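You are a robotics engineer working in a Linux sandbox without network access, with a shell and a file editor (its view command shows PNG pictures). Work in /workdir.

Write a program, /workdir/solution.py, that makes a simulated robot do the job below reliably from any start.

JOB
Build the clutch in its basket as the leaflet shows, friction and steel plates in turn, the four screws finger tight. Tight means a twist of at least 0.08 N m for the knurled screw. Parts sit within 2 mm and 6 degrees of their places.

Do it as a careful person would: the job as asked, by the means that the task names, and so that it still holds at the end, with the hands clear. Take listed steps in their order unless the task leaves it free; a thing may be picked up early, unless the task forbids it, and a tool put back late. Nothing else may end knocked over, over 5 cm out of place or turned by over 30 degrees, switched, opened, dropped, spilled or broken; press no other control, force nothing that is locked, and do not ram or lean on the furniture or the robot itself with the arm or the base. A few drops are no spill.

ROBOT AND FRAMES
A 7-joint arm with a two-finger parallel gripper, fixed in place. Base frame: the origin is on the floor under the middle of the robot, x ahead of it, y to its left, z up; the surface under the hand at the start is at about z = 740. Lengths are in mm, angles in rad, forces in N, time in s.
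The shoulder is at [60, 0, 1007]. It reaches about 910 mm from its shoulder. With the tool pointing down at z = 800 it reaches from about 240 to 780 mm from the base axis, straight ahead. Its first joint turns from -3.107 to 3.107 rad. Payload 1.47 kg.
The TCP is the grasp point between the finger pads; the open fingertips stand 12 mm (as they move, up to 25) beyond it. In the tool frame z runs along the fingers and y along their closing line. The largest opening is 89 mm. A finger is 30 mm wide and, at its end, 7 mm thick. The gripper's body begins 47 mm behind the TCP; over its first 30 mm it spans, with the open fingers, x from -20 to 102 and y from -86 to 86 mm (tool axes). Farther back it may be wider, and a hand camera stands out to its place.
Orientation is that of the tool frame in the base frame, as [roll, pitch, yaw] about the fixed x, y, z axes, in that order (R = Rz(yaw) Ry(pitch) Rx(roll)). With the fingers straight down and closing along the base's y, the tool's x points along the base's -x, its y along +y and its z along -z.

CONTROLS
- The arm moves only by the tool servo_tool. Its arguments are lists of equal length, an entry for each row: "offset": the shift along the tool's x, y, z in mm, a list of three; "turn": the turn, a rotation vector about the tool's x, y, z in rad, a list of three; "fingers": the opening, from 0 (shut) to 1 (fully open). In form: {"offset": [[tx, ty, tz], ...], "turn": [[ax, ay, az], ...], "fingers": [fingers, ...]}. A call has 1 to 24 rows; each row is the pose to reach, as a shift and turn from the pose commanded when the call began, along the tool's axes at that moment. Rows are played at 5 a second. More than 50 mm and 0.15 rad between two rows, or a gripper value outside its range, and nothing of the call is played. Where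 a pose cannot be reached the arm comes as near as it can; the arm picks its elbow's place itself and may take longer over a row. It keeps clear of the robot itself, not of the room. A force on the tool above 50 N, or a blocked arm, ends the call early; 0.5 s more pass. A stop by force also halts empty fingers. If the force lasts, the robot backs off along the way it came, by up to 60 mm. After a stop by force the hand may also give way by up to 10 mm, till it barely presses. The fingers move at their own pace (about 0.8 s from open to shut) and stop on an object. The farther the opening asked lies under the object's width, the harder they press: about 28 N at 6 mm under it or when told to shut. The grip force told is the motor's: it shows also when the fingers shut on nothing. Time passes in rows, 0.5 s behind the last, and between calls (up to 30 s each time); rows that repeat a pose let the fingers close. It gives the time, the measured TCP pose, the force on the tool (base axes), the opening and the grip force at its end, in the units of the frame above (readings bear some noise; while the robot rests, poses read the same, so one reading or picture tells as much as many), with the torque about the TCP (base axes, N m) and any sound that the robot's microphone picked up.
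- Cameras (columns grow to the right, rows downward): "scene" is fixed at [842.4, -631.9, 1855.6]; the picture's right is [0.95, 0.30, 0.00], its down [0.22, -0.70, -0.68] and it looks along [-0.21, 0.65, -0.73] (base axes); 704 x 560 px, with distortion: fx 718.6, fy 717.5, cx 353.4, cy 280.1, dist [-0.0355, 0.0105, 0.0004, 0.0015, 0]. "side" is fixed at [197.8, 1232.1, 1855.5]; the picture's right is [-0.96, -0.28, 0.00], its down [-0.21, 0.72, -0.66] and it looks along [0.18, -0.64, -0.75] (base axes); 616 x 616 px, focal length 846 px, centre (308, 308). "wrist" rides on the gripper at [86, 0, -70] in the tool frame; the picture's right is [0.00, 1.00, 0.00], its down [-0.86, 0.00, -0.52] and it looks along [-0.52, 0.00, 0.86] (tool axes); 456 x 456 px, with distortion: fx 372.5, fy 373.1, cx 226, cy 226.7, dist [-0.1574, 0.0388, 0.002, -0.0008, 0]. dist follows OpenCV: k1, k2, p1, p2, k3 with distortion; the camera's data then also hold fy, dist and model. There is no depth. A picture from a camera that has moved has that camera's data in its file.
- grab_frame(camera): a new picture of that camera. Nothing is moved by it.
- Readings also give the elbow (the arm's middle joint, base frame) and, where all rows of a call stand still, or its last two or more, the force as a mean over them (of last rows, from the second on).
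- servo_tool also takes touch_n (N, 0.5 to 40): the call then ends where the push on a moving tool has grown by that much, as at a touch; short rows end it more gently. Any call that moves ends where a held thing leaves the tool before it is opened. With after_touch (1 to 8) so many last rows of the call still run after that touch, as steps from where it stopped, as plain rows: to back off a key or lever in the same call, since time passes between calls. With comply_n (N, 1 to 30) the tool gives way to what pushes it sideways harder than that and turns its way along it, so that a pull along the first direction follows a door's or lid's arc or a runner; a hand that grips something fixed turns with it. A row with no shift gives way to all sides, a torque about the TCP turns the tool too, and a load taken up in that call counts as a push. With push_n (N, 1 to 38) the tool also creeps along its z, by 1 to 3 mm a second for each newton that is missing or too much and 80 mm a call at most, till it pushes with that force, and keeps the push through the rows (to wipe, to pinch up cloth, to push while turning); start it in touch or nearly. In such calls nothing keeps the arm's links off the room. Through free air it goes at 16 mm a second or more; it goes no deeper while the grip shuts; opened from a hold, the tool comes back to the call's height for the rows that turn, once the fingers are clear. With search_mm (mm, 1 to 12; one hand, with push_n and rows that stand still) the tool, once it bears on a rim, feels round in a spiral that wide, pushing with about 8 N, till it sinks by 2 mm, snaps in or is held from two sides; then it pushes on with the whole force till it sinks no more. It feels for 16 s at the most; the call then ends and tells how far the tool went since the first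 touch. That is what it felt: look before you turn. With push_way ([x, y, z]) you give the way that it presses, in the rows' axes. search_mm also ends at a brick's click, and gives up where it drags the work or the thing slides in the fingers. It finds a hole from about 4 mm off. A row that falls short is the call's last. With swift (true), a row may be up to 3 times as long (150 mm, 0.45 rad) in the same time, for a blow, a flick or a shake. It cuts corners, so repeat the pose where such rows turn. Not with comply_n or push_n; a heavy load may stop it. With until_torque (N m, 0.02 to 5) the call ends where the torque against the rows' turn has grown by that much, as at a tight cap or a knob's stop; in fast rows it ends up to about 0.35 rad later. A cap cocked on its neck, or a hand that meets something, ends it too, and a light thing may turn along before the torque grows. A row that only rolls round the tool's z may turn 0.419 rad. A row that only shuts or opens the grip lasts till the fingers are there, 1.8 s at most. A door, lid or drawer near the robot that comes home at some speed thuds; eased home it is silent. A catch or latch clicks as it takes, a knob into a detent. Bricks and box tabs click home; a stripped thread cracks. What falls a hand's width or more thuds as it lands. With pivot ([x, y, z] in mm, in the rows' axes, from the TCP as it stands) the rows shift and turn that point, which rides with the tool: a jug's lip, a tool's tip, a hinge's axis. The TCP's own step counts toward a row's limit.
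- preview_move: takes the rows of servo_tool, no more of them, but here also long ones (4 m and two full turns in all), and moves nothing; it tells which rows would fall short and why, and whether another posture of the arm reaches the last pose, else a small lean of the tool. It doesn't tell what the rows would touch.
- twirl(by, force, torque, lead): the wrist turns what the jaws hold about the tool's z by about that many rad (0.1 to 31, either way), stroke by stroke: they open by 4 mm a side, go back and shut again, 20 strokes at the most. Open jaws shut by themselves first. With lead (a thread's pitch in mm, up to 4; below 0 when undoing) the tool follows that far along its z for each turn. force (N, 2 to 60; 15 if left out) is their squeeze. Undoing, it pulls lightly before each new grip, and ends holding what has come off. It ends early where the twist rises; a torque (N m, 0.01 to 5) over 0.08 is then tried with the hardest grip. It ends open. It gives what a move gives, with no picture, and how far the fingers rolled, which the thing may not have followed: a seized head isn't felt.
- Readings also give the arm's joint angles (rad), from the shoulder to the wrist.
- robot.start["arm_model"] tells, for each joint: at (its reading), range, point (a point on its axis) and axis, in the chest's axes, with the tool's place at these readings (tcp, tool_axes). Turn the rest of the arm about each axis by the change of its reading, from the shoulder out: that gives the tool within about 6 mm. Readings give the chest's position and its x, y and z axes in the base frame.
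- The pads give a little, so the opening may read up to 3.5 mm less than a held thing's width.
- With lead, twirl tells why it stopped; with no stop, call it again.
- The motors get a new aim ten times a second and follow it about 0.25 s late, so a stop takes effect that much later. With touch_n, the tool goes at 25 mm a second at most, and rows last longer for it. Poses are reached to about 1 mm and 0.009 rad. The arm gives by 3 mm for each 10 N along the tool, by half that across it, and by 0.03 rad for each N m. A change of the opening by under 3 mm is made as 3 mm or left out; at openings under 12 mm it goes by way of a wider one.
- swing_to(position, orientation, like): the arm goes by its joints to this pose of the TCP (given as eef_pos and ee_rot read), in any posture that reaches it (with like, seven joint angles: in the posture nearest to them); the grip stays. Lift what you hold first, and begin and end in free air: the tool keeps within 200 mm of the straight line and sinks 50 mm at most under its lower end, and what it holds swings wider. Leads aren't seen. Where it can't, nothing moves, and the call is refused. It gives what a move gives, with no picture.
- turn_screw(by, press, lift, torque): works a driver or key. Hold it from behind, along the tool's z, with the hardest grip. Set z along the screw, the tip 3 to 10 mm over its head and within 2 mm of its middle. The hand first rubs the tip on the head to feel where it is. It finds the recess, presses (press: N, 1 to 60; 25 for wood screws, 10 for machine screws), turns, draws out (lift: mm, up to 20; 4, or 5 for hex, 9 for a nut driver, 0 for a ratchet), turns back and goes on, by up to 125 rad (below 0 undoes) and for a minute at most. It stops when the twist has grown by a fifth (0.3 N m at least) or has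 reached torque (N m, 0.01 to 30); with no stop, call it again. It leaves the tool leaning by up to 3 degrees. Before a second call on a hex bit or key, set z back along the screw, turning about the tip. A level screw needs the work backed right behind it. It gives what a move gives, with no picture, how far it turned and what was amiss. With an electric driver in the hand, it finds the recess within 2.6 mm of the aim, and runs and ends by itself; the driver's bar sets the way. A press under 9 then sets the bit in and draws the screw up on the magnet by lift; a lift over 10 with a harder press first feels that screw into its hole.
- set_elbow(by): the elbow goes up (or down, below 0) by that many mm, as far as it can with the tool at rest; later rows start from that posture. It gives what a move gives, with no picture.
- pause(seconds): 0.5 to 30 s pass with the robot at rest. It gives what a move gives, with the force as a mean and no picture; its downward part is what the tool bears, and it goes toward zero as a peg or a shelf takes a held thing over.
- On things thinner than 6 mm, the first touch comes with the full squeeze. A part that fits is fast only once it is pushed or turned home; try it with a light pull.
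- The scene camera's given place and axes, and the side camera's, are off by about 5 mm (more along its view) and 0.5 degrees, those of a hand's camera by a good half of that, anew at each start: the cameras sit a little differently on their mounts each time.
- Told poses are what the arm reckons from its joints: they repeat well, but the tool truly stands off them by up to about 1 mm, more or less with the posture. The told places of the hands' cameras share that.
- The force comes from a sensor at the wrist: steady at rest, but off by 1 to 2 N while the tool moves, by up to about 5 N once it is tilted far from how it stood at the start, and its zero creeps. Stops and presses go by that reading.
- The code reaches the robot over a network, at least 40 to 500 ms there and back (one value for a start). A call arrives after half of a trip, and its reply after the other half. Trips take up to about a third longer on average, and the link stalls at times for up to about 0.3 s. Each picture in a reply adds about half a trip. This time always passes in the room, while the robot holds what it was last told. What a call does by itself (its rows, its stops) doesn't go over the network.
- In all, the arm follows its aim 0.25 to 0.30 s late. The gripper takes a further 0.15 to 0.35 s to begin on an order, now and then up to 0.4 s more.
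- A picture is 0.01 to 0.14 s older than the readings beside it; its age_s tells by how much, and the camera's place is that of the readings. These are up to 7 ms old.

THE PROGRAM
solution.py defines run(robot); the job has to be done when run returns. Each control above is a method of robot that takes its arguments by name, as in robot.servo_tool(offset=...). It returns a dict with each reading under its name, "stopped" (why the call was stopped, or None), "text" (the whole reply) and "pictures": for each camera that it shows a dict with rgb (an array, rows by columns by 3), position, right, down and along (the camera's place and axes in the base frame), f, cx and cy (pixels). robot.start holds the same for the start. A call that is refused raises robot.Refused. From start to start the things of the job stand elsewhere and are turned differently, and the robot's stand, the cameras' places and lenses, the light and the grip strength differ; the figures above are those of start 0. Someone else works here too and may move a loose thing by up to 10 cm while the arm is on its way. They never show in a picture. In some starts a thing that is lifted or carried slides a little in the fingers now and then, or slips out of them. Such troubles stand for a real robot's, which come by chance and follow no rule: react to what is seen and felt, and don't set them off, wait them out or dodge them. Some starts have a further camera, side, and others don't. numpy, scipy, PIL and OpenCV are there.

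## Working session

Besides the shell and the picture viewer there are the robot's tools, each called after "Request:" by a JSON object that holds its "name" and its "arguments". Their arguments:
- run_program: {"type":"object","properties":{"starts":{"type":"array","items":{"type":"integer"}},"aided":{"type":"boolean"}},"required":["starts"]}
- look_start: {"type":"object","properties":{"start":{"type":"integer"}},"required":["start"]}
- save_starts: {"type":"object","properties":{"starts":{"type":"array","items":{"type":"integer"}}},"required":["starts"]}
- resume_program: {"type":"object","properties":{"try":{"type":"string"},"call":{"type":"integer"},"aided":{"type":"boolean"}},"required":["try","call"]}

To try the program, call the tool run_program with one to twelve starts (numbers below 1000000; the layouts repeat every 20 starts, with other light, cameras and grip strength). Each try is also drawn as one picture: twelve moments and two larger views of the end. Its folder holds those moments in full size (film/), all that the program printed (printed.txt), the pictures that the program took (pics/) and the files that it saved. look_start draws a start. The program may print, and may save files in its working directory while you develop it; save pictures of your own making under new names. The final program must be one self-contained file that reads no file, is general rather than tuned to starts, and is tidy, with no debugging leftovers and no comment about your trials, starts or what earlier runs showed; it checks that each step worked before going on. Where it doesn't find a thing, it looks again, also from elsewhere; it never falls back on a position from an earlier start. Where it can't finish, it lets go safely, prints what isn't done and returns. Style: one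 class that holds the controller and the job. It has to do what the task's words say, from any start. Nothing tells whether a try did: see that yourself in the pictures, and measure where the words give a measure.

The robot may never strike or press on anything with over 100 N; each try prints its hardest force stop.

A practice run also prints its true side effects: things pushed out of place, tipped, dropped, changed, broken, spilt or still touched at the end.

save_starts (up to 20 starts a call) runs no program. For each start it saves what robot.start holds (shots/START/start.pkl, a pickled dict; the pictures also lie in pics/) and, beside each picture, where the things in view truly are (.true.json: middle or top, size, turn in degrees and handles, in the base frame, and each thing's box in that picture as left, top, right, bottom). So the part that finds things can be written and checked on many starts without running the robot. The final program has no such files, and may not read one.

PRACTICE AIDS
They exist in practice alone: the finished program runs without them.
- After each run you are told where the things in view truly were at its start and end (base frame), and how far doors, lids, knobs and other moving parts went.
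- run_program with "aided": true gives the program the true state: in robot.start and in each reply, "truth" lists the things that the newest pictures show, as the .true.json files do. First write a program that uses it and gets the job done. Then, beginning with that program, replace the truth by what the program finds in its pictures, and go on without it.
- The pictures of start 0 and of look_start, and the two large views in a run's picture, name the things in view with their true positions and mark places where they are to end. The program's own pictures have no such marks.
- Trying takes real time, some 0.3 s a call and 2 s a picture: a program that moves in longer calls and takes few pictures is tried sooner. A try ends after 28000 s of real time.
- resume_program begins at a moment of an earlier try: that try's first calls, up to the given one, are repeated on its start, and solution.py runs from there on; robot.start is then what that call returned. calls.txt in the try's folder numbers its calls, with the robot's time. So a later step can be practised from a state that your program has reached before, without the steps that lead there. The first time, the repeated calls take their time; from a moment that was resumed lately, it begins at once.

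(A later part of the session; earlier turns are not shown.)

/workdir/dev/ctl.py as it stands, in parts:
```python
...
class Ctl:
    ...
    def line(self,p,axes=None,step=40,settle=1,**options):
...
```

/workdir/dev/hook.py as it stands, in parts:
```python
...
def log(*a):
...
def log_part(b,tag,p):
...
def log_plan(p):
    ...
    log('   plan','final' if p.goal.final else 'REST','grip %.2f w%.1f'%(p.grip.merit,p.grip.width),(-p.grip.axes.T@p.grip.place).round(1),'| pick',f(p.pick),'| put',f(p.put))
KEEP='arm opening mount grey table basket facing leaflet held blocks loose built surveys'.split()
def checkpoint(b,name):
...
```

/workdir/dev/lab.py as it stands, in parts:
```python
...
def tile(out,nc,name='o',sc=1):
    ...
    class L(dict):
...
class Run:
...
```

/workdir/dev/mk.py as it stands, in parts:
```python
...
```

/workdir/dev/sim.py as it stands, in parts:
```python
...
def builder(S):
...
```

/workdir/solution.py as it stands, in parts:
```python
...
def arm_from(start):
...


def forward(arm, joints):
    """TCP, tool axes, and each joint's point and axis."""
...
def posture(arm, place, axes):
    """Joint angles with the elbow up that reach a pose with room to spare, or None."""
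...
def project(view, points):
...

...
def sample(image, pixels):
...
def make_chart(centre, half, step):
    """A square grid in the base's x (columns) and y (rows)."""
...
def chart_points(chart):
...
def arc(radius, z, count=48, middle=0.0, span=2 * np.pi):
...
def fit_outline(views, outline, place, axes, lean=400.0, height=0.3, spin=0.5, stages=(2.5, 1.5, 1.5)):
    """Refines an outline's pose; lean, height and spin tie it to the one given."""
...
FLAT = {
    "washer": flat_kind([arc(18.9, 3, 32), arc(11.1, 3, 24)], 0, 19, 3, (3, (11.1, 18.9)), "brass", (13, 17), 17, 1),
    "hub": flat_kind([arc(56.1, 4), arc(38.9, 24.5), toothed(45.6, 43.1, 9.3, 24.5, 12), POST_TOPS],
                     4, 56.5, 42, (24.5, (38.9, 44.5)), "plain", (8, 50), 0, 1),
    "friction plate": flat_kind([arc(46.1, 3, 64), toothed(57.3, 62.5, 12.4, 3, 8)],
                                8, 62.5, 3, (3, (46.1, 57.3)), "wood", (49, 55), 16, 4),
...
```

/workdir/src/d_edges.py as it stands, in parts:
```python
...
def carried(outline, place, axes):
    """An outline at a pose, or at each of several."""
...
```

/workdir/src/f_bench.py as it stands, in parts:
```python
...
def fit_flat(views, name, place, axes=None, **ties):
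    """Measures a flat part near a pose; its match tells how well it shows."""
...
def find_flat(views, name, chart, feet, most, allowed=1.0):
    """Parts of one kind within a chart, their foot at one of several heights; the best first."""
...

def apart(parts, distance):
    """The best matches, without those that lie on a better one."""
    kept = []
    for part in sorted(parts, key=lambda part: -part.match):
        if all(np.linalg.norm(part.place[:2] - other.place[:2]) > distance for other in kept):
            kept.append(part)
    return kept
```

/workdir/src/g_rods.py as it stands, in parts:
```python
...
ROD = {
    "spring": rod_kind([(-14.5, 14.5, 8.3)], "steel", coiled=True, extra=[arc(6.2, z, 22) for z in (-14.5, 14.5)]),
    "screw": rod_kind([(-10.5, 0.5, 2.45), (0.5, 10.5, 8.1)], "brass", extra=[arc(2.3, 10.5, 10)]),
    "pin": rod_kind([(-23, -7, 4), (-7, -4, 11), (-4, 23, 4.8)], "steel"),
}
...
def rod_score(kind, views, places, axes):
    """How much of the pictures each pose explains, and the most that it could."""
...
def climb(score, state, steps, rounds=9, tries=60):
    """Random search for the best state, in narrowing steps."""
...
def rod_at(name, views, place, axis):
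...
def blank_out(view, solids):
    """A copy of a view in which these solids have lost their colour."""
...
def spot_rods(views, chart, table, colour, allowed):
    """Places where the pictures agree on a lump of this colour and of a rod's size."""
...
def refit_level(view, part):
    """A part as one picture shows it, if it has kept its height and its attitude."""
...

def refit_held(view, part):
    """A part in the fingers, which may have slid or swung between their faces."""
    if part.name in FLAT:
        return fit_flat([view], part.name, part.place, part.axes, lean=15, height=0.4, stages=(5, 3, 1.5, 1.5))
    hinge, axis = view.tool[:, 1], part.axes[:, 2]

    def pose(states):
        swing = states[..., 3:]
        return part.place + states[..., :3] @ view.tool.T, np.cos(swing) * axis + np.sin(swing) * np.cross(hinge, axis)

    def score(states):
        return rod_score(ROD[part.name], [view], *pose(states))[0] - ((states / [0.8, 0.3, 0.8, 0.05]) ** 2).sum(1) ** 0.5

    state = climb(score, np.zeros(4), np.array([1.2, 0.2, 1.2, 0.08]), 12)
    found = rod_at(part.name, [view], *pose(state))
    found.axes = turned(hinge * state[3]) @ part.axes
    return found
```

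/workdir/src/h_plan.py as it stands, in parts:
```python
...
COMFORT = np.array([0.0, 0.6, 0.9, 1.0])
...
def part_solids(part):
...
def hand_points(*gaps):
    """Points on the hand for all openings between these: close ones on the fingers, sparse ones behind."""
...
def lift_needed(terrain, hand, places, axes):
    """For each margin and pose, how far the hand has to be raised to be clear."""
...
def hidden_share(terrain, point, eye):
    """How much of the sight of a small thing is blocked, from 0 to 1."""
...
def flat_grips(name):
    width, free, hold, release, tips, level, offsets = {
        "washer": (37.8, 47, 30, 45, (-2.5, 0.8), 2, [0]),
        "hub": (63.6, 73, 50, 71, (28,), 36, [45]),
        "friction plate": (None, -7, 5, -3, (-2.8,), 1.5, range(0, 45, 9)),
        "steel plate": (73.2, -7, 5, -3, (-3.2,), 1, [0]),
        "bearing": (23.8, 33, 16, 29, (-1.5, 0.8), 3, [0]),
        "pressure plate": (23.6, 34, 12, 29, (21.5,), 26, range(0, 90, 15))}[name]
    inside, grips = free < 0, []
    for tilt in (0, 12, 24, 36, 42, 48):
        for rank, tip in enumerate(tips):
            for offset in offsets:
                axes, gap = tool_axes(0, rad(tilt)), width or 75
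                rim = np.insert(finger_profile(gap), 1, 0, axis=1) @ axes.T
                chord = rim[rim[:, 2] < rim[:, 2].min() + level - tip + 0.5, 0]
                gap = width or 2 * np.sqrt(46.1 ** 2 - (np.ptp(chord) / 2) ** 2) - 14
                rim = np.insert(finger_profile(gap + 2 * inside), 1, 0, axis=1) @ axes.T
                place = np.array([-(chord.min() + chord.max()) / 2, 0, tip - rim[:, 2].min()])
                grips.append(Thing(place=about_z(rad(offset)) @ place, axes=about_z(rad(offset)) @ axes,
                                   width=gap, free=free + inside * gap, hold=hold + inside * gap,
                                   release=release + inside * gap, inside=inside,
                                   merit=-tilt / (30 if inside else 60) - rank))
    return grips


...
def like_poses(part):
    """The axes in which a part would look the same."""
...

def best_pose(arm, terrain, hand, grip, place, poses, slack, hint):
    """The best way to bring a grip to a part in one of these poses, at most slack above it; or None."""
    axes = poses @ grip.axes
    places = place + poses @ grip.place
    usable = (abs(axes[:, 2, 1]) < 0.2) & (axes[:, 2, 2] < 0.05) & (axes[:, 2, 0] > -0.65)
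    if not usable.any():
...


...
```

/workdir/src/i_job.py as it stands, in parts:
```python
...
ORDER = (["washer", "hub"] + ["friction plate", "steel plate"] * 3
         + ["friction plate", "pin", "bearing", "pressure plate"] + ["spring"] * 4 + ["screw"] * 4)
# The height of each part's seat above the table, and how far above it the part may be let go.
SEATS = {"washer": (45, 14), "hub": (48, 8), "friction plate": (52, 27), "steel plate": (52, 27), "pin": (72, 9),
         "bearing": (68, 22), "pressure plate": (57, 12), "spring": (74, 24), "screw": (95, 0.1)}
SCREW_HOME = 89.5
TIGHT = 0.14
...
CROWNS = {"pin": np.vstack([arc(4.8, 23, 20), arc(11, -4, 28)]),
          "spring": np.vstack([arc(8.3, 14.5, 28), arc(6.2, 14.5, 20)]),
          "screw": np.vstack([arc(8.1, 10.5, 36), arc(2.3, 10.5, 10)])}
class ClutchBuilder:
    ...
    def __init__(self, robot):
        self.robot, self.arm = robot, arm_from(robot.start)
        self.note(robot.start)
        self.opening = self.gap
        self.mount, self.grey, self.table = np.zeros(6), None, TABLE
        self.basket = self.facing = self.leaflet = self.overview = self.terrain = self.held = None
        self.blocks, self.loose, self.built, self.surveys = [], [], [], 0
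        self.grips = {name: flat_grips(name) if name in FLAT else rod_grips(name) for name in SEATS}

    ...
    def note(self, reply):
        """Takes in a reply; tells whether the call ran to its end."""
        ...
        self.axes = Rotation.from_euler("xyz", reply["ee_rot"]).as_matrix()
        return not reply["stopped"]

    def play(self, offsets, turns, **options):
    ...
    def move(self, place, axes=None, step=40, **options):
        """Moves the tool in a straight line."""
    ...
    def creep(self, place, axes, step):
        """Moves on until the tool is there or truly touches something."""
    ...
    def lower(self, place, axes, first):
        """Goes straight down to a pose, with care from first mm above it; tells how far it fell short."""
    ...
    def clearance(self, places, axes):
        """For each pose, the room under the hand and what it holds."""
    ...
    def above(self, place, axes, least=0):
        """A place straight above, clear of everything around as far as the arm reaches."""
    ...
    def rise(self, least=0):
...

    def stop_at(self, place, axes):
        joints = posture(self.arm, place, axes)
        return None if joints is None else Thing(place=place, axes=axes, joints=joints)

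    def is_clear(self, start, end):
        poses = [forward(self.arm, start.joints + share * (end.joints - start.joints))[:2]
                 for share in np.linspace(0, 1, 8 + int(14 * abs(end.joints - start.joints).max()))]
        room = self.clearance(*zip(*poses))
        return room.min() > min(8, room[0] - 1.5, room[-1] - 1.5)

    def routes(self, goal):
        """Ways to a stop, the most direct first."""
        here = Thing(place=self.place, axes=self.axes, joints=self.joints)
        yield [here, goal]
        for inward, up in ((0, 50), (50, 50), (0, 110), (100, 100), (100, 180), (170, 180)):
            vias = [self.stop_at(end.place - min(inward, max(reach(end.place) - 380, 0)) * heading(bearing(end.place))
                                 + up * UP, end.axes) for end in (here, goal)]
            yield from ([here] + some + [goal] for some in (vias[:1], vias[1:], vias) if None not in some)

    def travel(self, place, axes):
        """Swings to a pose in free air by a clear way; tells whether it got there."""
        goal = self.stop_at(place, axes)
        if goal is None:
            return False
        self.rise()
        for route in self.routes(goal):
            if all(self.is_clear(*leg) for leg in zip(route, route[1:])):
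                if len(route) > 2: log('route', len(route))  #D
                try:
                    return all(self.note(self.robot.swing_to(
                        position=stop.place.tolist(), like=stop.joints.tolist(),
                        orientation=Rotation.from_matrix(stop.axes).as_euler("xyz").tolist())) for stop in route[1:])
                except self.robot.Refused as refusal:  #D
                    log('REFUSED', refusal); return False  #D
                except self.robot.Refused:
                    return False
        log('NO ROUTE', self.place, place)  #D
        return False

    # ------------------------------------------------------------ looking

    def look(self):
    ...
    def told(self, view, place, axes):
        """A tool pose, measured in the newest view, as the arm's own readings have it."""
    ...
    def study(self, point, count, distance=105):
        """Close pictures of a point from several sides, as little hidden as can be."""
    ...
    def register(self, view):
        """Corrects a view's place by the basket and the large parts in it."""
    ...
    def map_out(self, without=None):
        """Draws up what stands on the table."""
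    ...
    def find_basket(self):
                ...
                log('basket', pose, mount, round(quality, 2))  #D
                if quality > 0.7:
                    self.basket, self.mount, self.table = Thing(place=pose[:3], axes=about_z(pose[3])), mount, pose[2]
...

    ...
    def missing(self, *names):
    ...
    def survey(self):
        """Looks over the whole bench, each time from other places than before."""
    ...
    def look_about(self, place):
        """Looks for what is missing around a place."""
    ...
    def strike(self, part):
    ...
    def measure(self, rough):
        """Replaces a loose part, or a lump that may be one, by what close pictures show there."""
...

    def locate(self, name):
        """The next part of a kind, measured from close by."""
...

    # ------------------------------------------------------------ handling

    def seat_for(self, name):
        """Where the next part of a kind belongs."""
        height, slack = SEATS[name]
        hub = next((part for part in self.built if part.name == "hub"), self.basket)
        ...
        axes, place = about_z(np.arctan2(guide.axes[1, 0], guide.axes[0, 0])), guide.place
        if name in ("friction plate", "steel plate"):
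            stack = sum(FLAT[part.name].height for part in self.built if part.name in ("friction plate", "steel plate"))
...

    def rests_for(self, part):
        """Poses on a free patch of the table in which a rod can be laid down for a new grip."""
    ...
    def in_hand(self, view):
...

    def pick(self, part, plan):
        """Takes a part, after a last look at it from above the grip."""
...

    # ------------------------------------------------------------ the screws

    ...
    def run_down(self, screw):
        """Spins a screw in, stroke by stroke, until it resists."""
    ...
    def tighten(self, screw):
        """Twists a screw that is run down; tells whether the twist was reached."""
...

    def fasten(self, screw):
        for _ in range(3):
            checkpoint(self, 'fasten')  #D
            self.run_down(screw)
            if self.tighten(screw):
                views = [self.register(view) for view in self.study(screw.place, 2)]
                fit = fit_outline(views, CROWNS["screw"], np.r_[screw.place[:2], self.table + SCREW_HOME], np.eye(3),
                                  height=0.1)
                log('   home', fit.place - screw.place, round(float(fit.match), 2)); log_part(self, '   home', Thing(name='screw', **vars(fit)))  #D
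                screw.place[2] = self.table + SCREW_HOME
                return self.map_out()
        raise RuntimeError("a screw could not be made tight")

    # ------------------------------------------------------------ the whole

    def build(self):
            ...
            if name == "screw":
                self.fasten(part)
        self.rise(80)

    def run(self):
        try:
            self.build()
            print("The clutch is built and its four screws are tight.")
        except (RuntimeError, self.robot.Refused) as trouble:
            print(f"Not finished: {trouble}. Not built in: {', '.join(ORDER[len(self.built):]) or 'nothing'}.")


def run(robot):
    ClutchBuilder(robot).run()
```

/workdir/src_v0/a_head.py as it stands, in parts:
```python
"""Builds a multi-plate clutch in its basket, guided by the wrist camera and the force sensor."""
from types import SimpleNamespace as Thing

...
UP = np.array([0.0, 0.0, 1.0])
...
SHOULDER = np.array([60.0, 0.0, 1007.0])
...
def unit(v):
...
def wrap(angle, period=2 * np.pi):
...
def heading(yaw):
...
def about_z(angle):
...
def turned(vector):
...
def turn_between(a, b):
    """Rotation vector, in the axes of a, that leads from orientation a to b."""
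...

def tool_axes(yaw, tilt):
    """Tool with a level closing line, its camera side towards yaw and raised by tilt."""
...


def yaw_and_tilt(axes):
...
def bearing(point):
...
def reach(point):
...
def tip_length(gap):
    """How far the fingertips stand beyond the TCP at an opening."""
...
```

```bash
cd /workdir; cp -r src src_v1; python3 - <<'EOF'
def sub(f,a,b,n=1):
    s=open('src/'+f).read(); assert s.count(a)>=1,(f,a); assert n==0 or s.count(a)==n,(f,a,s.count(a)); open('src/'+f,'w').write(s.replace(a,b))
def between(f,a,b,new):
    s=open('src/'+f).read(); i=s.index(a); j=s.index(b,i) if b else len(s); open('src/'+f,'w').write(s[:i]+new+s[j:])
sub('a_head.py','''def tool_axes(''','''def angles_of(axes):
    """Roll, pitch and yaw of an orientation."""
    yaw = np.arctan2(axes[1, 0], axes[0, 0])
    rest = about_z(-yaw) @ axes
    return [float(np.arctan2(-rest[1, 2], rest[1, 1])), float(np.arctan2(-rest[2, 0], rest[0, 0])), float(yaw)]


def tool_axes(''')
# ---- planner
sub('h_plan.py','"steel plate": (73.2, -7, 5, -3, (-3.2,), 1, [0]),','"steel plate": (73.2, -6, 9, -3, (-3.2,), 1, [0, 15]),')
sub('h_plan.py','"friction plate": (None, -7, 5, -3,','"friction plate": (None, -7, 9, -3,')
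sub('h_plan.py','''            for offset in offsets:
''','''            for offset in offsets:
                between_teeth = name == "steel plate" and offset > 0
                if between_teeth and tilt < 24:
                    continue
''')
sub('h_plan.py','merit=-tilt / (30 if inside else 60) - rank))','merit=-tilt / (30 if inside else 60) - rank - 0.5 * between_teeth))')
between('h_plan.py','def best_pose(',None,'''def best_pose(scene, hand, grip, place, poses, slack, hint):
    """The best way to bring a grip to a part in one of these poses, at most slack above it; or None."""
    axes = poses @ grip.axes
    places = place + poses @ grip.place
    usable = (abs(axes[:, 2, 1]) < 0.2) & (axes[:, 2, 2] < 0.05) & (axes[:, 2, 0] > -0.65)
    if not usable.any():
        return None
    axes, places, poses = axes[usable], places[usable], poses[usable]
    lifts = np.maximum(lift_needed(scene.terrain, hand, places, axes), 0)
    yaws = wrap(np.arctan2(axes[:, 0, 1], -axes[:, 1, 1]) - bearing(place))
    tilts = np.arctan2(axes[:, 2, 0], -axes[:, 2, 2])
    merits = COMFORT[:, None] - 0.03 * lifts - 0.04 * abs(yaws) - 0.15 * np.maximum(-tilts, tilts - 0.6).clip(0)
    for failed in scene.failed:
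        alike = (axes * failed.axes).sum((1, 2)) > 2.85
        merits -= 0.7 * alike * (np.linalg.norm(places - failed.place, axis=1) < 20)
    merits[lifts > slack] = -np.inf
    for i in np.argsort(-merits.max(0)):
        if merits[:, i].max() <= hint:
            break
        key = (*np.round(np.r_[yaws[i], tilts[i]], 1), *np.round(place / 10))
        lift = lifts[merits[:, i].argmax(), i]
        if key not in scene.unreached and all(posture(scene.arm, places[i] + up * UP, axes[i]) is not None
                                              for up in (0, 25)):
            return Thing(place=places[i], axes=axes[i], pose=poses[i], lift=lift, merit=merits[:, i].max())
        scene.unreached.add(key)
    return None


def plan_move(scene, part, grips, goals):
    """The best grip that takes a part from where it is to one of the goals; or None."""
    best, hands, poses = Thing(merit=-np.inf, grip=None), {}, like_poses(part)
    for grip in sorted(grips, key=lambda grip: -grip.merit) if goals else []:
        spare = best.merit - grip.merit
        if spare > 1.85:
            break
        if grip.width not in hands:
            hands[grip.width] = hand_points(grip.width, grip.free), hand_points(grip.width, grip.release)
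        pick = best_pose(scene, hands[grip.width][0], grip, part.place, poses, 0, spare - 1)
        for goal in goals if pick else []:
            put = best_pose(scene, hands[grip.width][1], grip, goal.place, goal.poses, goal.slack,
                            best.merit - grip.merit - pick.merit + goal.cost)
            if put:
                best = Thing(merit=grip.merit + pick.merit + put.merit - goal.cost, grip=grip, pick=pick, put=put,
                             goal=goal)
    return best if best.grip else None
''')
between('g_rods.py','def refit_held(',None,'''def refit_held(view, part, sags):
    """A part in the fingers, which may have swung between their faces or slid along one of the sags."""
    if part.name in FLAT:
        return fit_flat([view], part.name, part.place, part.axes, lean=15, height=0.4, stages=(5, 3, 1.5, 1.5))
    hinge, axis = view.tool[:, 1], part.axes[:, 2]
    across = unit(np.cross(hinge, part.place - view.eye))

    def pose(states):
        shift, side, swing = np.split(states, 3, axis=-1)
        return part.place + shift * across + side * hinge, np.cos(swing) * axis + np.sin(swing) * np.cross(hinge, axis)

    def score(states):
        doubt = abs(states[:, 0]) + (states[:, 1] / 0.4) ** 2 + 18 * np.minimum(abs(states[:, 2]) / 0.1, 1)
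        return rod_score(ROD[part.name], [view], *pose(states))[0] - doubt

    states = np.array([(shift, 0, swing) for shift in np.arange(-8, 8.1, 0.5) for swing in np.arange(-6, 7) * 0.1])
    state = states[score(states).argmax()]
    state = climb(score, state, np.array([0.4, 0.2, 0.05 * (state[2] != 0)]))
    found = rod_at(part.name, [view], *pose(state))
    found.axes = turned(hinge * state[2]) @ part.axes
    sag = max(sags, key=lambda way: state[0] * way @ across)
    if abs(state[0]) > 1 and np.sign(state[0]) * sag @ across > 0.4:
        found.place = found.place + state[0] * (sag / (sag @ across) - across)
    return found
''')
J='i_job.py'
between(J,'# The height of each part','SCREW_HOME','''# The height of each part's seat above the table, how far above it the part may be let go,
# and how well its edges and its colour have to show there.
SEATS = {"washer": (45, 14, 0.55, 0.3), "hub": (48, 8, 0.5, 0.4), "friction plate": (52, 27, 0.36, 0.12),
         "steel plate": (52, 27, 0.33, 0.6), "pin": (72, 9, 0.45, 0), "bearing": (68, 22, 0.42, 0.5),
         "pressure plate": (57, 12, 0.55, 0.5), "spring": (74, 17, 0.57, 0), "screw": (95, 0.1, 0.6, 0)}
PLATES = ("friction plate", "steel plate")
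''')
sub(J,'''self.blocks, self.loose, self.built, self.surveys = [], [], [], 0''','''self.blocks, self.loose, self.built, self.failed, self.surveys, self.tight = [], [], [], [], 0, 0''')
sub(J,'''        return not reply["stopped"]
''','''        if reply["stopped"] and self.held:
            self.held.stops.append(self.place + self.axes @ self.held.place)
        return not reply["stopped"]
''')
sub(J,'''        self.robot, self.arm = robot, arm_from(robot.start)
''','''        self.robot, self.arm, self.held = robot, arm_from(robot.start), None
''')
sub(J,'self.terrain = self.held = None','self.terrain = None')
between(J,'    def stop_at(','    # ------------------------------------------------------------ looking','''    def stop_at(self, place, axes):
        joints = posture(self.arm, place, axes)
        return None if joints is None else Thing(place=place, axes=axes, joints=joints)

    def stop_with(self, joints):
        place, axes = forward(self.arm, joints)[:2]
        return Thing(place=place, axes=axes, joints=joints)

    def is_clear(self, start, end):
        poses = [forward(self.arm, start.joints + share * (end.joints - start.joints))[:2]
                 for share in np.linspace(0, 1, 8 + int(14 * abs(end.joints - start.joints).max()))]
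        room = self.clearance(*zip(*poses))
        return room.min() > min(8, room[0] - 1.5, room[-1] - 1.5)

    def stops_over(self, end):
        """Stops above another one that have a clear way to it, the nearest first."""
        inward = heading(bearing(end.place))
        stops = [self.stop_at(end.place - min(back, max(reach(end.place) - 380, 0)) * inward + up * UP, end.axes)
                 for back, up in ((0, 50), (50, 50), (0, 110), (100, 100), (100, 180), (170, 180))]
        stops += [self.stop_with(end.joints - raised * np.eye(7)[1]) for raised in (0.15, 0.3, 0.45)]
        stops = [stop for stop in stops if stop and self.is_clear(end, stop)]
        return sorted(stops, key=lambda stop: np.linalg.norm(stop.place - end.place))

    def routes(self, goal):
        """Clear ways to a stop, the most direct first."""
        here = Thing(place=self.place, axes=self.axes, joints=self.joints)
        if self.is_clear(here, goal):
            yield [goal]
        starts, ends = [here] + self.stops_over(here), [goal] + self.stops_over(goal)
        for i, j in sorted(np.ndindex(len(starts), len(ends)), key=sum)[1:]:
            if self.is_clear(starts[i], ends[j]):
                yield [starts[i]] * (i > 0) + [ends[j]] * (j > 0) + [goal]

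    def swing(self, stop):
        """Swings by the joints, in halves where the tool would stray far from the straight line."""
        middle = self.stop_with((self.joints + stop.joints) / 2)
        if (np.linalg.norm(middle.place - (self.place + stop.place) / 2) > 110
                or middle.place[2] < min(self.place[2], stop.place[2]) - 25):
            return self.swing(middle) and self.swing(stop)
        return self.note(self.robot.swing_to(position=stop.place.tolist(), orientation=angles_of(stop.axes),
                                             like=stop.joints.tolist()))

    def travel(self, place, axes):
        """Swings to a pose in free air by a clear way; tells whether it got there."""
        goal = self.stop_at(place, axes)
        if goal is None:
            return False
        self.rise()
        for attempt in range(3):
            route = next(islice(self.routes(goal), 2 * attempt, None), None)
            if route is None:
                break
            try:
                return all(self.swing(stop) for stop in route)
            except self.robot.Refused as refusal:  #D
                log('REFUSED', refusal, self.place, self.joints, place, goal.joints, len(route))  #D
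            except self.robot.Refused:
                continue
        log('NO ROUTE', self.place, place)  #D
        return False

''')
sub('a_head.py','from types import','from itertools import islice\nfrom types import')
sub(J,'if quality > 0.7:','if quality > 0.6:')
between(J,'    def locate(','    # ------------------------------------------------------------ handling','''    def look_inside(self, name):
        """Looks for a part that lies in or on the basket."""
        views = [self.register(view) for view in self.study(self.basket.place + 80 * UP, 3, 130)]
        chart = make_chart(self.basket.place, 130, 1.0)
        if name in FLAT:
            self.loose += find_flat(views, name, chart, self.table + np.arange(45, 100, 5), 1)
            log('look inside', [(p.place, p.match) for p in self.loose if p.name == name])  #D
            return
        known = sum((part_solids(part) for part in self.built if part.name in ROD), [])
        inside = np.linalg.norm(chart_points(chart) - self.basket.place[:2], axis=2) < 66
        views = [blank_out(view, known) for view in views]
        for lump in spot_rods(views, chart, self.table + 62, ROD[name].colour, inside)[:3]:
            log('look inside', lump.place, lump.match)  #D
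            if self.missing(name) > 0:
                self.measure(Thing(name=name, place=lump.place))

    def locate(self, name):
        """The next part of a kind, measured from close by."""
        for _ in range(7):
            rough = min((part for part in self.loose if part.name == name), default=None,
                        key=lambda part: (getattr(part, "failures", 0), -part.match))
            if rough is None:
                self.survey()
            elif part := self.measure(rough):
                return part
            else:
                self.look_about(rough.place)
            if self.missing(name) > 0 and (rough is None or np.linalg.norm(rough.place - self.basket.place) < 170):
                self.look_inside(name)
        raise RuntimeError(f"no {name} was found")

''')
sub(J,'height, slack = SEATS[name]','height, slack = SEATS[name][:2]')
sub(J,'in ("friction plate", "steel plate")','in PLATES',2)
between(J,'    def pick(','    # ------------------------------------------------------------ the screws','''    def plan(self, part, goals):
        self.map_out(without=part)
        scene = Thing(arm=self.arm, terrain=self.terrain, failed=self.failed, unreached=set())
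        return plan_move(scene, part, self.grips[part.name], goals)

    def pick(self, part, plan):
        """Takes a part, after a last look at it from above the grip."""
        grip, place, axes = plan.grip, plan.pick.place, plan.pick.axes
        others = self.terrain
        self.map_out()
        if not self.travel(self.above(place, axes, 50), axes):
            return False
        self.grip(grip.free)
        view = self.look()
        if part.name in FLAT or hidden_share(others, part.place, view.eye) < 0.3:
            seen = refit_level(view, part)
            log('   last look', seen.place - part.place, round(float(seen.match), 2))  #D
            if seen.match < 0.3 or np.linalg.norm(seen.place - part.place) > 3:
                return False
            place = place + seen.place - part.place
        place, axes = self.told(view, place, axes)
        short = self.lower(place, axes, 12)
        there = short < (2.8 if grip.inside else 1.5)
        if there:
            self.grip(grip.hold)
        log('   picked', round(short, 1), self.gap, round(grip.width, 1), self.reply['wrist_force'], self.reply['grasp_force'], (self.reply['stopped'] or '')[:60])  #D
        if not there or not grip.inside and not -3.5 < self.gap - grip.width < 1.5:
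            self.grip(grip.free)
            self.rise(30)
            return False
        self.held = Thing(name=part.name, place=-grip.axes.T @ grip.place, axes=grip.axes.T, grip=grip, stops=[],
                          source=Thing(place=self.place, axes=self.axes))
        self.strike(part)
        self.map_out()
        points = np.vstack(part_solids(part)) - self.basket.place
        under_gear = 70.5 - np.hypot(*points[points[:, 2] < 32, :2].T).min(initial=99)
        if under_gear > 0:
            self.move(self.place + 2 * UP + under_gear * unit((part.place - self.basket.place) * [1, 1, 0]), step=3)
        self.move(self.place + 8 * UP, step=4)
        self.rise(17)
        return True

    def check_hold(self, view):
        """Measures how the part sits in the fingers; tells whether it is still there."""
        held = self.held
        found = refit_held(view, self.in_hand(view), [-UP, -view.tool @ held.source.axes[2]])
        log('   hold', view.tool.T @ (found.place - view.place) - held.place, np.degrees(turn_between(np.eye(3), view.tool.T @ found.axes @ held.axes.T)).round(1), round(float(found.match), 2), self.gap); log_part(self, '   held', found)  #D
        if found.match > 0.3:
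            held.place, held.axes = view.tool.T @ (found.place - view.place), view.tool.T @ found.axes
        if found.match > 0.3 if held.grip.inside else self.gap > held.grip.width - 3.5:
            return True
        last = (held.stops or [held.source.place])[0]
        log('   LOST at', last)  #D
        self.held = None
        self.grip(held.grip.free)
        self.look_about(last)
        if self.missing(held.name) > 0:
            self.look_inside(held.name)
        return False

    def put(self, plan):
        """Carries the held part to its goal and lets it go there; tells whether it got that far."""
        goal, put = plan.goal, plan.put
        arrived = self.travel(self.above(put.place + put.lift * UP, put.axes, 12), put.axes)
        for attempt in range(3):
            view = self.look()
            if not self.check_hold(view):
                return False
            if not arrived:
                self.put_back()
                return False
            if goal.final:
                self.register(view)
            axes = put.pose @ self.held.axes.T
            depth = put.lift + 0.3 if put.lift or not (self.held.name == "screw" or not goal.final) else -1.0
            place, axes = self.told(view, goal.place + depth * UP - axes @ self.held.place, axes)
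            hover = self.place[2]
            short = self.lower(place, axes, 10)
            log('   put', round(short, 1), self.place - place, self.reply['wrist_force'], (self.reply['stopped'] or '')[:60])  #D
            if short > 2.5 and goal.final and not plan.grip.inside:
                self.play(np.zeros((2, 3)), np.zeros((2, 3)), push_n=8, search_mm=3, push_way=(-self.axes[2]).tolist())
                short = self.place[2] - place[2]
                log('   searched', round(short, 1), self.place - place, self.reply['stopped'])  #D
            if short < 2.5 or attempt == 2:
                break
            self.move(np.r_[self.place[:2], hover], step=10)
        self.let_go()
        return True

    def put_back(self):
        """Sets the held part down where it was taken, or else on what lies under it."""
        source = self.held.source
        if self.travel(self.above(source.place, source.axes, 20), source.axes):
            self.lower(source.place, source.axes, 10)
        else:
            self.creep(np.r_[self.place[:2], self.table], self.axes, 6)
        self.let_go()

    def let_go(self):
        part, grip = self.in_hand(Thing(place=self.place, tool=self.axes)), self.held.grip
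        self.held, part.match = None, 0.5
        self.grip(grip.release)
        self.loose.append(part)
        self.map_out()
        self.move(self.place + 8 * UP, step=4)
        self.rise(10)

    def carry(self, part, plan):
        """Carries out a plan; a pose that fails is shunned from then on."""
        log_plan(plan)  #D
        if not self.pick(part, plan):
            self.failed.append(plan.pick)
        elif not self.put(plan):
            self.failed.append(plan.put)
        else:
            return True
        return False

    def make_room(self, part):
        """Moves away the nearest rod that keeps the fingers from a part."""
        distance = lambda other: np.linalg.norm((other.place - part.place)[:2])
        for rough in sorted((other for other in self.loose if other.name in ROD and other is not part), key=distance):
            if distance(rough) > 70:
                return
            other = self.measure(rough)
            plan = other and self.plan(other, self.rests_for(other))
            if plan and self.carry(other, plan):
                return

    def inspect(self, seat):
        """The part at a seat, if close pictures show it there."""
        name, (edges, colour) = seat.name, SEATS[seat.name][2:]
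        views = [self.register(view) for view in self.study(np.r_[seat.place[:2], self.table + 85], 2)]
        fit = fit_outline(views, FLAT[name].outline if name in FLAT else CROWNS[name], seat.place, seat.axes, height=0.1)
        offset, shown = fit.place - seat.place, colour_share(views, FLAT[name], fit.place) if name in FLAT else 1
        good = fit.match > edges and shown > colour and np.linalg.norm(offset[:2]) < 1.8 and -2.5 < offset[2] < 1.4
        log('   inspect' if good else '   NOT SEATED', offset, round(float(fit.match), 2), round(float(shown), 2)); log_part(self, '   seat', Thing(name=name, **vars(fit)))  #D
        return Thing(name=name, place=np.r_[fit.place[:2], seat.place[2]], axes=fit.axes) if good else None

    def settle(self, seat):
        """Nudges a plate that hangs on the hub or the basket's wall, so that its teeth drop in."""
        for side in (0.8, -0.8):
            axes = tool_axes(bearing(seat.place) + side, 0)
            place = np.r_[seat.place[:2], self.table + 73.5 + tip_length(86)]
            if self.travel(place + 45 * UP, axes):
                self.grip(86)
                place, axes = self.told(self.register(self.look()), place, axes)
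                if self.lower(place, axes, 12) > 0.5:
                    rolls = np.array([1, 2, 1, 0, -1, -2, -1, 0])[:, None] * [0, 0, 0.05]
                    self.play(np.zeros((8, 3)) + [0, 0, 0.7], rolls, touch_n=10)
                self.rise(40)

    def install(self, name):
        """Builds in the next part of a kind, by way of the table where one grip cannot do it."""
        for _ in range(12):
            checkpoint(self, name)  #D
            part, seat = self.locate(name), self.seat_for(name)
            part.failures += 1
            if np.linalg.norm(part.place - seat.place) > 3:
                plan = self.plan(part, [seat]) or self.plan(part, self.rests_for(part))
                if not plan:
                    log('   NO PLAN')  #D
                    if part.failures > 1:
                        self.make_room(part)
                    continue
                if not self.carry(part, plan):
                    continue
                part = self.loose[-1]
                part.failures = -1
                if not plan.goal.final:
                    continue
            built = self.inspect(seat)
            if not built and name in PLATES:
                self.settle(seat)
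                built = self.inspect(seat)
            if built:
                self.strike(part)
                self.built.append(built)
                self.map_out()
                return built
        raise RuntimeError(f"the {name} could not be built in")

''')
between(J,'    def fasten(','    # ------------------------------------------------------------ the whole','''    def fasten(self, screw):
        """Turns a screw in until it is both home and tight."""
        home = Thing(name="screw", place=np.r_[screw.place[:2], self.table + SCREW_HOME], axes=screw.axes)
        for _ in range(3):
            checkpoint(self, 'fasten')  #D
            self.run_down(screw)
            if self.tighten(screw) and self.inspect(home):
                screw.place, self.tight = home.place, self.tight + 1
                return self.map_out()
        raise RuntimeError("a screw could not be made tight")

''')
between(J,'    def run(self):','def run(robot)','''    def run(self):
        try:
            self.build()
            print("The clutch is built and its four screws are tight.")
        except (RuntimeError, self.robot.Refused) as trouble:
            print(f"Not finished: {trouble}. Not built in: {', '.join(ORDER[len(self.built):]) or 'nothing'}. "
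                  f"Screws not tight: {4 - self.tight}.")
            if self.held:
                self.put_back()
        if self.terrain:
            self.rise(80)


''')
sub(J,'''                self.fasten(part)
        self.rise(80)
''','''                self.fasten(part)
''')
sub('f_bench.py','''def apart(''','''def colour_share(views, kind, place):
    """How much a flat part's own colour shows where it should."""
    points = arc(np.mean(kind.band), kind.rim[0])[:, :3] + place
    return np.mean([sample(getattr(view, kind.colour), project(view, points)) for view in views])


def apart(''')
sub('../dev/hook.py',"KEEP='arm opening","KEEP='failed tight arm opening")
EOF
python3 dev/mk.py from=024_start20:514 stop=9; python3 -m pyflakes solution.py 2>/dev/null | head
```

```text
1850 lines
```

Request:
{"name": "resume_program", "arguments": {"try": "024_start20", "call": 514, "aided": true}}

```text
start 20: the program ran to its end; ended at 1106 s after 109 calls; force stops 0; side effects: none; picture: runs/025_start20/film.png
truly, at the start (base frame, mm): thrust washer middle [503.0, 457.0, 758.0], turned -45.0 degrees; clutch hub middle [473.0, 243.0, 761.0], turned -142.0 degrees; friction plate middle [184.0, 523.0, 757.0], turned -25.0 degrees; steel plate middle [694.0, 108.0, 757.0], turned -46.0 degrees; friction plate middle [283.0, 416.0, 757.0], turned -21.0 degrees; steel plate middle [795.0, 2.0, 757.0], turned -39.0 degrees; friction plate middle [299.0, 629.0, 757.0], turned -17.0 degrees; steel plate middle [908.0, 110.0, 757.0], turned -32.0 degrees; friction plate middle [397.0, 521.0, 757.0], turned -13.0 degrees; push pin middle [726.0, 386.0, 763.0], turned -107.0 degrees; thrust bearing middle [719.0, 317.0, 769.0], turned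 -45.0 degrees; pressure plate middle [807.0, 216.0, 761.0], turned -41.0 degrees; clutch spring middle [449.0, 345.0, 755.0], turned 54.0 degrees; clutch spring middle [562.0, 434.0, 765.0], turned 96.0 degrees; clutch spring middle [520.0, 292.0, 751.0], turned 139.0 degrees; clutch spring middle [360.0, 268.0, 755.0], turned 86.0 degrees
truly, at the end (base frame, mm): thrust washer middle [587.0, 360.0, 786.0], turned -146.0 degrees; clutch hub middle [587.0, 361.0, 809.0], turned -135.0 degrees; friction plate middle [587.0, 361.0, 793.0], turned -135.0 degrees; steel plate middle [588.0, 361.0, 801.0], turned 45.0 degrees; friction plate middle [587.0, 361.0, 798.0], turned -90.0 degrees; steel plate middle [587.0, 361.0, 796.0], turned 45.0 degrees; friction plate middle [299.0, 629.0, 757.0], turned -17.0 degrees; steel plate middle [908.0, 110.0, 757.0], turned -32.0 degrees; friction plate middle [587.0, 360.0, 803.0], turned -90.0 degrees; push pin middle [726.0, 386.0, 763.0], turned -107.0 degrees; thrust bearing middle [719.0, 317.0, 769.0], turned -45.0 degrees; pressure plate middle [807.0, 216.0, 761.0], turned -41.0 degrees; clutch spring middle [449.0, 345.0, 755.0], turned 54.0 degrees; clutch spring middle [562.0, 434.0, 765.0], turned 96.0 degrees; clutch spring middle [523.0, 297.0, 748.0], turned 134.0 degrees; clutch spring middle [360.0, 268.0, 755.0], turned 86.0 degrees
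Not finished: the steel plate could not be built in. Not built in: steel plate, friction plate, pin, bearing, pressure plate, spring, spring, spring, spring, screw, screw, screw, screw. Screws not tight: 4.
calls 623 clock 1105.4 real 960 built 7 surveys 1
```

```bash
cd /workdir; head -8 runs/025_start20/log.txt | cut -c1-170; cat > /tmp/a.py <<'EOF'
exec(open('/workdir/dev/sim.py').read())
R=Run('025_start20'); b=builder(R.state())
p=[q for q in b.loose if q.name=='steel plate'][0]; print(p.place,reach(p.place),np.degrees(bearing(p.place)),np.degrees(np.arctan2(p.axes[1,0],p.axes[0,0])))
b.map_out(without=p); seat=b.seat_for('steel plate'); print(seat.place,reach(seat.place),seat.slack)
k=b.blocks[1]; print('on board',(p.place-k.place)@k.axes)
for g in b.grips['steel plate'][4:]:
    H=hand_points(g.width,g.free); P=like_poses(p); A=P@g.axes; X=p.place+P@g.place
    yaws=np.degrees(wrap(np.arctan2(A[:,0,1],-A[:,1,1])-bearing(p.place))); L=lift_needed(b.terrain,H,X,A)
    print('tilt',np.degrees(yaw_and_tilt(g.axes)[1]).round(),g.merit)
    for i in np.argsort(abs(yaws))[:3]:
        print('   ',yaws[i].round(),L[:,i],[posture(b.arm,X[i]+u*UP,A[i]) is not None for u in (0,25)],np.linalg.norm(X[i]-247*A[i][:,2]-SHOULDER).round())
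EOF
python3 /tmp/a.py
```

```text
 514 == steel plate 7 clock 0 real 808
 523 fit steel plate [908.4 109.3 754.2] [-0.  0.  1.] 0.76 | true-est [-0.4  0.7  2.8] tilt 0
 523    NO PLAN
 523 == steel plate 7 clock 924 real 821
 532 fit steel plate [908.2 109.6 754.7] [ 0. -0.  1.] 0.8 | true-est [-0.2  0.4  2.3] tilt 0
 532    NO PLAN
 532 == steel plate 7 clock 942 real 838
 541 fit steel plate [908.3 109.2 754.3] [-0.  0.  1.] 0.77 | true-est [-0.3  0.8  2.7] tilt 0
[908.03 109.4  753.53] 855.0591385628228 7.3510524956374885 27.399088279313297
[587.82 360.42 804.06] 639.1368798089634 14
on board [ 78.72 -72.49  14.47]
tilt 36.0 -1.2
    -10.0 [7.23 7.63 8.03 8.53] [False, False] 713.0
    20.0 [6.75 7.62 8.02 8.52] [False, False] 721.0
    -40.0 [-2.77 -2.37 -1.13  0.54] [False, False] 750.0
tilt 36.0 -1.7
    5.0 [7.23 7.63 8.03 8.53] [False, False] 711.0
    -25.0 [6.76 7.63 8.03 8.53] [False, False] 726.0
    35.0 [-2.78 -2.38  8.02  8.52] [False, False] 741.0
tilt 42.0 -1.4
    -10.0 [7.08 7.48 7.88 8.38] [False, True] 694.0
    20.0 [6.88 7.48 7.88 8.38] [False, False] 703.0
    -40.0 [-2.92 -2.52 -2.12  0.45] [False, False] 737.0
tilt 42.0 -1.9
    5.0 [7.08 7.48 7.88 8.38] [True, True] 692.0
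    -25.0 [5.84 6.58 7.68 8.38] [False, False] 710.0
    35.0 [-2.92 -2.52  6.98  8.38] [False, False] 727.0
tilt 48.0 -1.6
    -10.0 [6.92 7.32 7.72 8.22] [True, True] 676.0
    20.0 [6.58 7.31 7.71 8.21] [True, True] 687.0
    -40.0 [-3.08 -2.68 -2.28 -0.71] [False, False] 726.0
tilt 48.0 -2.1
    5.0 [6.92 7.32 7.72 8.22] [True, True] 673.0
    -25.0 [5.75 6.97 7.37 8.22] [False, True] 694.0
    35.0 [-3.09 -2.69  7.71  8.21] [False, False] 714.0
```

```bash
cd /workdir; sed -i 's/for tilt in (0, 12, 24, 36, 42, 48):/for tilt in (0, 12, 24, 36, 42, 48, 54, 60):/' src/h_plan.py; cat >> /tmp/a.py <<'EOF'
b.failed=[]; log_plan(b.plan(p,[seat]))
EOF
sed -i "s/\['steel plate'\]\[4:\]/['steel plate'][10:]/" /tmp/a.py; python3 /tmp/a.py
```

```text
[908.03 109.4  753.53] 855.0591385628228 7.3510524956374885 27.399088279313297
[587.82 360.42 804.06] 639.1368798089634 14
on board [ 78.72 -72.49  14.47]
tilt 54.0 -1.8
    -10.0 [6.74 7.14 7.54 8.04] [True, True] 662.0
    20.0 [6.73 7.13 7.53 8.03] [True, True] 674.0
    -40.0 [-3.12 -2.86 -1.61  0.36] [False, False] 717.0
tilt 54.0 -2.3
    5.0 [6.73 7.13 7.53 8.04] [True, True] 659.0
    -25.0 [6.25 7.13 7.53 8.03] [True, True] 682.0
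    35.0 [-3.27 -2.87  6.91  8.03] [False, False] 704.0
tilt 60.0 -2.0
    -10.0 [6.54 6.94 7.34 7.84] [True, True] 651.0
    20.0 [6.54 6.94 7.34 7.84] [True, True] 664.0
    -40.0 [7.98 7.98 7.98 7.98] [False, False] 711.0
tilt 60.0 -2.5
    5.0 [6.54 6.94 7.34 7.84] [True, True] 648.0
    -25.0 [7.98 7.98 7.98 7.98] [True, True] 673.0
    35.0 [-1.69 -1.69  6.9   7.84] [False, False] 697.0
   NO PLAN
```

```bash
cd /workdir; python3 - <<'EOF'
exec(open('dev/ed.py').read()) if False else None
open('dev/ed.py','w').write('''
def sub(f,a,b,n=1):
    s=open('/workdir/src/'+f).read(); assert s.count(a)>=1,(f,a); assert n==0 or s.count(a)==n,(f,a,s.count(a)); open('/workdir/src/'+f,'w').write(s.replace(a,b))
def between(f,a,b,new):
    s=open('/workdir/src/'+f).read(); i=s.index(a); j=s.index(b,i) if b else len(s); open('/workdir/src/'+f,'w').write(s[:i]+new+s[j:])
J='i_job.py'
''')
exec(open('dev/ed.py').read())
sub('h_plan.py','(73.2, -6, 9, -3, (-3.2,), 1, [0, 15]),','(73.2, -5, 9, -3, (-3.0,), 1, range(-10, 16, 5)),')
sub('h_plan.py','''                between_teeth = name == "steel plate" and offset > 0
                if between_teeth and tilt < 24:
''','''                off_tooth = abs(offset) / 30 if name == "steel plate" else 0
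                if off_tooth and tilt < 24:
''')
sub('h_plan.py','- 0.5 * between_teeth','- off_tooth')
EOF
cat > /tmp/a.py <<'EOF'
exec(open('/workdir/dev/sim.py').read())
R=Run('025_start20'); b=builder(R.state())
p=[q for q in b.loose if q.name=='steel plate'][0]; seat=b.seat_for('steel plate'); b.failed=[]
for k in range(3):
    pl=b.plan(p,[seat]); log_plan(pl); b.failed.append(pl.pick)
EOF
python3 /tmp/a.py;  python3 dev/mk.py from=024_start20:514 stop=9
```

```text
   plan final grip -2.33 w73.2 [-12.5   0.   12.6] | pick yaw 30 tilt 60 lift 0.0 m 0.51 | put yaw -9 tilt 60 lift 13.3 m 0.53
   plan final grip -2.33 w73.2 [-12.5   0.   12.6] | pick yaw 30 tilt 60 lift 0.0 m -0.19 | put yaw -9 tilt 60 lift 13.3 m 0.53
   plan final grip -2.33 w73.2 [-12.5   0.   12.6] | pick yaw 30 tilt 60 lift 0.0 m -0.89 | put yaw -9 tilt 60 lift 13.3 m 0.53
1850 lines
```

Request:
{"name": "resume_program", "arguments": {"try": "024_start20", "call": 514, "aided": true}}

```text
start 20: the program ran to its end; ended at 1116 s after 115 calls; force stops 0; side effects: none; picture: runs/026_start20/film.png
truly, at the start (base frame, mm): thrust washer middle [503.0, 457.0, 758.0], turned -45.0 degrees; clutch hub middle [473.0, 243.0, 761.0], turned -142.0 degrees; friction plate middle [184.0, 523.0, 757.0], turned -25.0 degrees; steel plate middle [694.0, 108.0, 757.0], turned -46.0 degrees; friction plate middle [283.0, 416.0, 757.0], turned -21.0 degrees; steel plate middle [795.0, 2.0, 757.0], turned -39.0 degrees; friction plate middle [299.0, 629.0, 757.0], turned -17.0 degrees; steel plate middle [908.0, 110.0, 757.0], turned -32.0 degrees; friction plate middle [397.0, 521.0, 757.0], turned -13.0 degrees; push pin middle [726.0, 386.0, 763.0], turned -107.0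 degrees; thrust bearing middle [719.0, 317.0, 769.0], turned -45.0 degrees; pressure plate middle [807.0, 216.0, 761.0], turned -41.0 degrees; clutch spring middle [449.0, 345.0, 755.0], turned 54.0 degrees; clutch spring middle [562.0, 434.0, 765.0], turned 96.0 degrees; clutch spring middle [520.0, 292.0, 751.0], turned 139.0 degrees; clutch spring middle [360.0, 268.0, 755.0], turned 86.0 degrees
truly, at the end (base frame, mm): clutch hub middle [587.0, 361.0, 809.0], turned -135.0 degrees; friction plate middle [587.0, 361.0, 793.0], turned -135.0 degrees; steel plate middle [588.0, 361.0, 801.0], turned 45.0 degrees; friction plate middle [587.0, 361.0, 798.0], turned -90.0 degrees; friction plate middle [299.0, 629.0, 757.0], turned -17.0 degrees; steel plate middle [587.0, 362.0, 813.0], turned -42.0 degrees; friction plate middle [587.0, 360.0, 803.0], turned -90.0 degrees; push pin middle [726.0, 386.0, 763.0], turned -107.0 degrees; thrust bearing middle [719.0, 317.0, 769.0], turned -45.0 degrees; pressure plate middle [807.0, 216.0, 761.0], turned -41.0 degrees; clutch spring middle [449.0, 345.0, 755.0], turned 54.0 degrees; clutch spring middle [562.0, 434.0, 765.0], turned 96.0 degrees; clutch spring middle [523.0, 297.0, 748.0], turned 134.0 degrees; clutch spring middle [360.0, 268.0, 755.0], turned 86.0 degrees; knurled screw middle [366.0, 210.0, 751.0], turned -98.0 degrees; knurled screw middle [542.0, 81.0, 751.0], turned 71.0 degrees
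Not finished: the steel plate could not be built in. Not built in: steel plate, friction plate, pin, bearing, pressure plate, spring, spring, spring, spring, screw, screw, screw, screw. Screws not tight: 4.
calls 629 clock 1115.8 real 193 built 7 surveys 1
```

```bash
cd /workdir; cat runs/026_start20/log.txt | cut -c1-170 | head -50
```

```text
 514 == steel plate 7 clock 0 real 0
 523 fit steel plate [908.3 109.4 754.3] [-0.  0.  1.] 0.78 | true-est [-0.3  0.6  2.7] tilt 0
 523    plan final grip -2.33 w73.2 [-12.5   0.   12.6] | pick yaw 30 tilt 60 lift 0.0 m 0.51 | put yaw -9 tilt 60 lift 13.3 m 0.53
 530    last look [-0.24 -0.05  0.01] 0.76
 537    picked -0.2 82.4 73.2 [0.3, 0.3, -1.8] 0.1 
 543    hold [ 0.22 -0.12 -0.9 ] [-2.3 -4.7 -4. ] 0.25 82.4
 543    held steel plate [588.3 360.2 846.1] [0.04 0.11 0.99] 0.25 | true-est [-2.3 -4.2  3.9] tilt 0
 543    LOST at [902.7 108.  769.8]
 544 look about [902.7 108.  769.8]
 553   flat [('frict', 0.71), ('beari', 0.97), ('press', 0.92)] 
  lumps [('s', 1105, 38, 762, 0.97), ('s', 896, 306, 746, 0.52), ('s', 1129, 37, 746, 0.49), ('s', 948, 332, 746, 0.49), ('s', 933, 313, 770, 0.46), ('s', 1081, 39, 780, 
 562    reg [ 0.66 -0.28 -0.47] 0.05 0.71
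 562    reg [ 0.02 -0.36 -0.41] -0.02 0.74
 562    reg [-0.15 -0.29 -0.4 ] -0.07 0.74
 562 look inside [(array([587.86, 361.04, 811.15]), 0.7217117413391435)]
 562 == steel plate 7 clock 994 real 85
 568 fit steel plate [588.  360.9 811.7] [-0.  0.  1.] 0.75 | true-est [-1.   1.1  1.3] tilt 1
 568    NO PLAN
 568 == steel plate 7 clock 1006 real 97
 574 fit steel plate [588.  360.8 811.7] [-0.  0.  1.] 0.74 | true-est [-1.   1.2  1.3] tilt 1
 574    NO PLAN
 574 == steel plate 7 clock 1017 real 106
 580 fit steel plate [588.  360.9 811.6] [-0.  0.  1.] 0.74 | true-est [-1.   1.1  1.4] tilt 1
 580    NO PLAN
 580 == steel plate 7 clock 1027 real 116
 586 fit steel plate [587.9 360.9 811.7] [-0.  0.  1.] 0.72 | true-est [-0.9  1.1  1.3] tilt 1
 586    NO PLAN
 586 == steel plate 7 clock 1038 real 125
 592 fit steel plate [587.8 360.9 811.6] [-0.  0.  1.] 0.75 | true-est [-0.8  1.1  1.4] tilt 1
 592    NO PLAN
 592 == steel plate 7 clock 1049 real 133
 598 fit steel plate [587.9 360.8 811.4] [-0.  0.  1.] 0.73 | true-est [-0.9  1.2  1.6] tilt 1
 598    NO PLAN
 598 == steel plate 7 clock 1059 real 142
 604 fit steel plate [588.  360.8 811.5] [-0.  0.  1.] 0.73 | true-est [-1.   1.2  1.5] tilt 1
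 604    NO PLAN
 604 == steel plate 7 clock 1070 real 153
 610 fit steel plate [587.9 360.9 811.6] [-0.  0.  1.] 0.74 | true-est [-0.9  1.1  1.4] tilt 1
 610    NO PLAN
 610 == steel plate 7 clock 1081 real 162
 616 fit steel plate [588.  360.8 811.7] [-0.  0.  1.] 0.72 | true-est [-1.   1.2  1.3] tilt 1
 616    NO PLAN
 616 == steel plate 7 clock 1091 real 172
 622 fit steel plate [587.9 360.7 811.4] [-0.  0.  1.] 0.74 | true-est [-0.9  1.3  1.6] tilt 1
 622    NO PLAN
 622 == steel plate 7 clock 1102 real 182
 628 fit steel plate [587.9 360.6 811.5] [-0.  0.  1.] 0.74 | true-est [-0.9  1.4  1.5] tilt 1
 628    NO PLAN
```

```bash
cd /workdir; cat > /tmp/a.py <<'EOF'
exec(open('/workdir/dev/sim.py').read())
R=Run('026_start20'); out=[]
for n in (530,543):
    v=R.view(n); o=v.rgb.copy(); h=R.meta[n]['held']
    if h:
        for u in project(v,carried(FLAT[h.name].outline,v.place+v.tool@h.place,v.tool@h.axes)[:,:3]): cv2.circle(o,tuple(u.round().astype(int)),1,(0,255,0),-1)
    out.append(o)
tile(out,2,sc=1.2)
EOF
python3 /tmp/a.py
```

```text
(no output)
```

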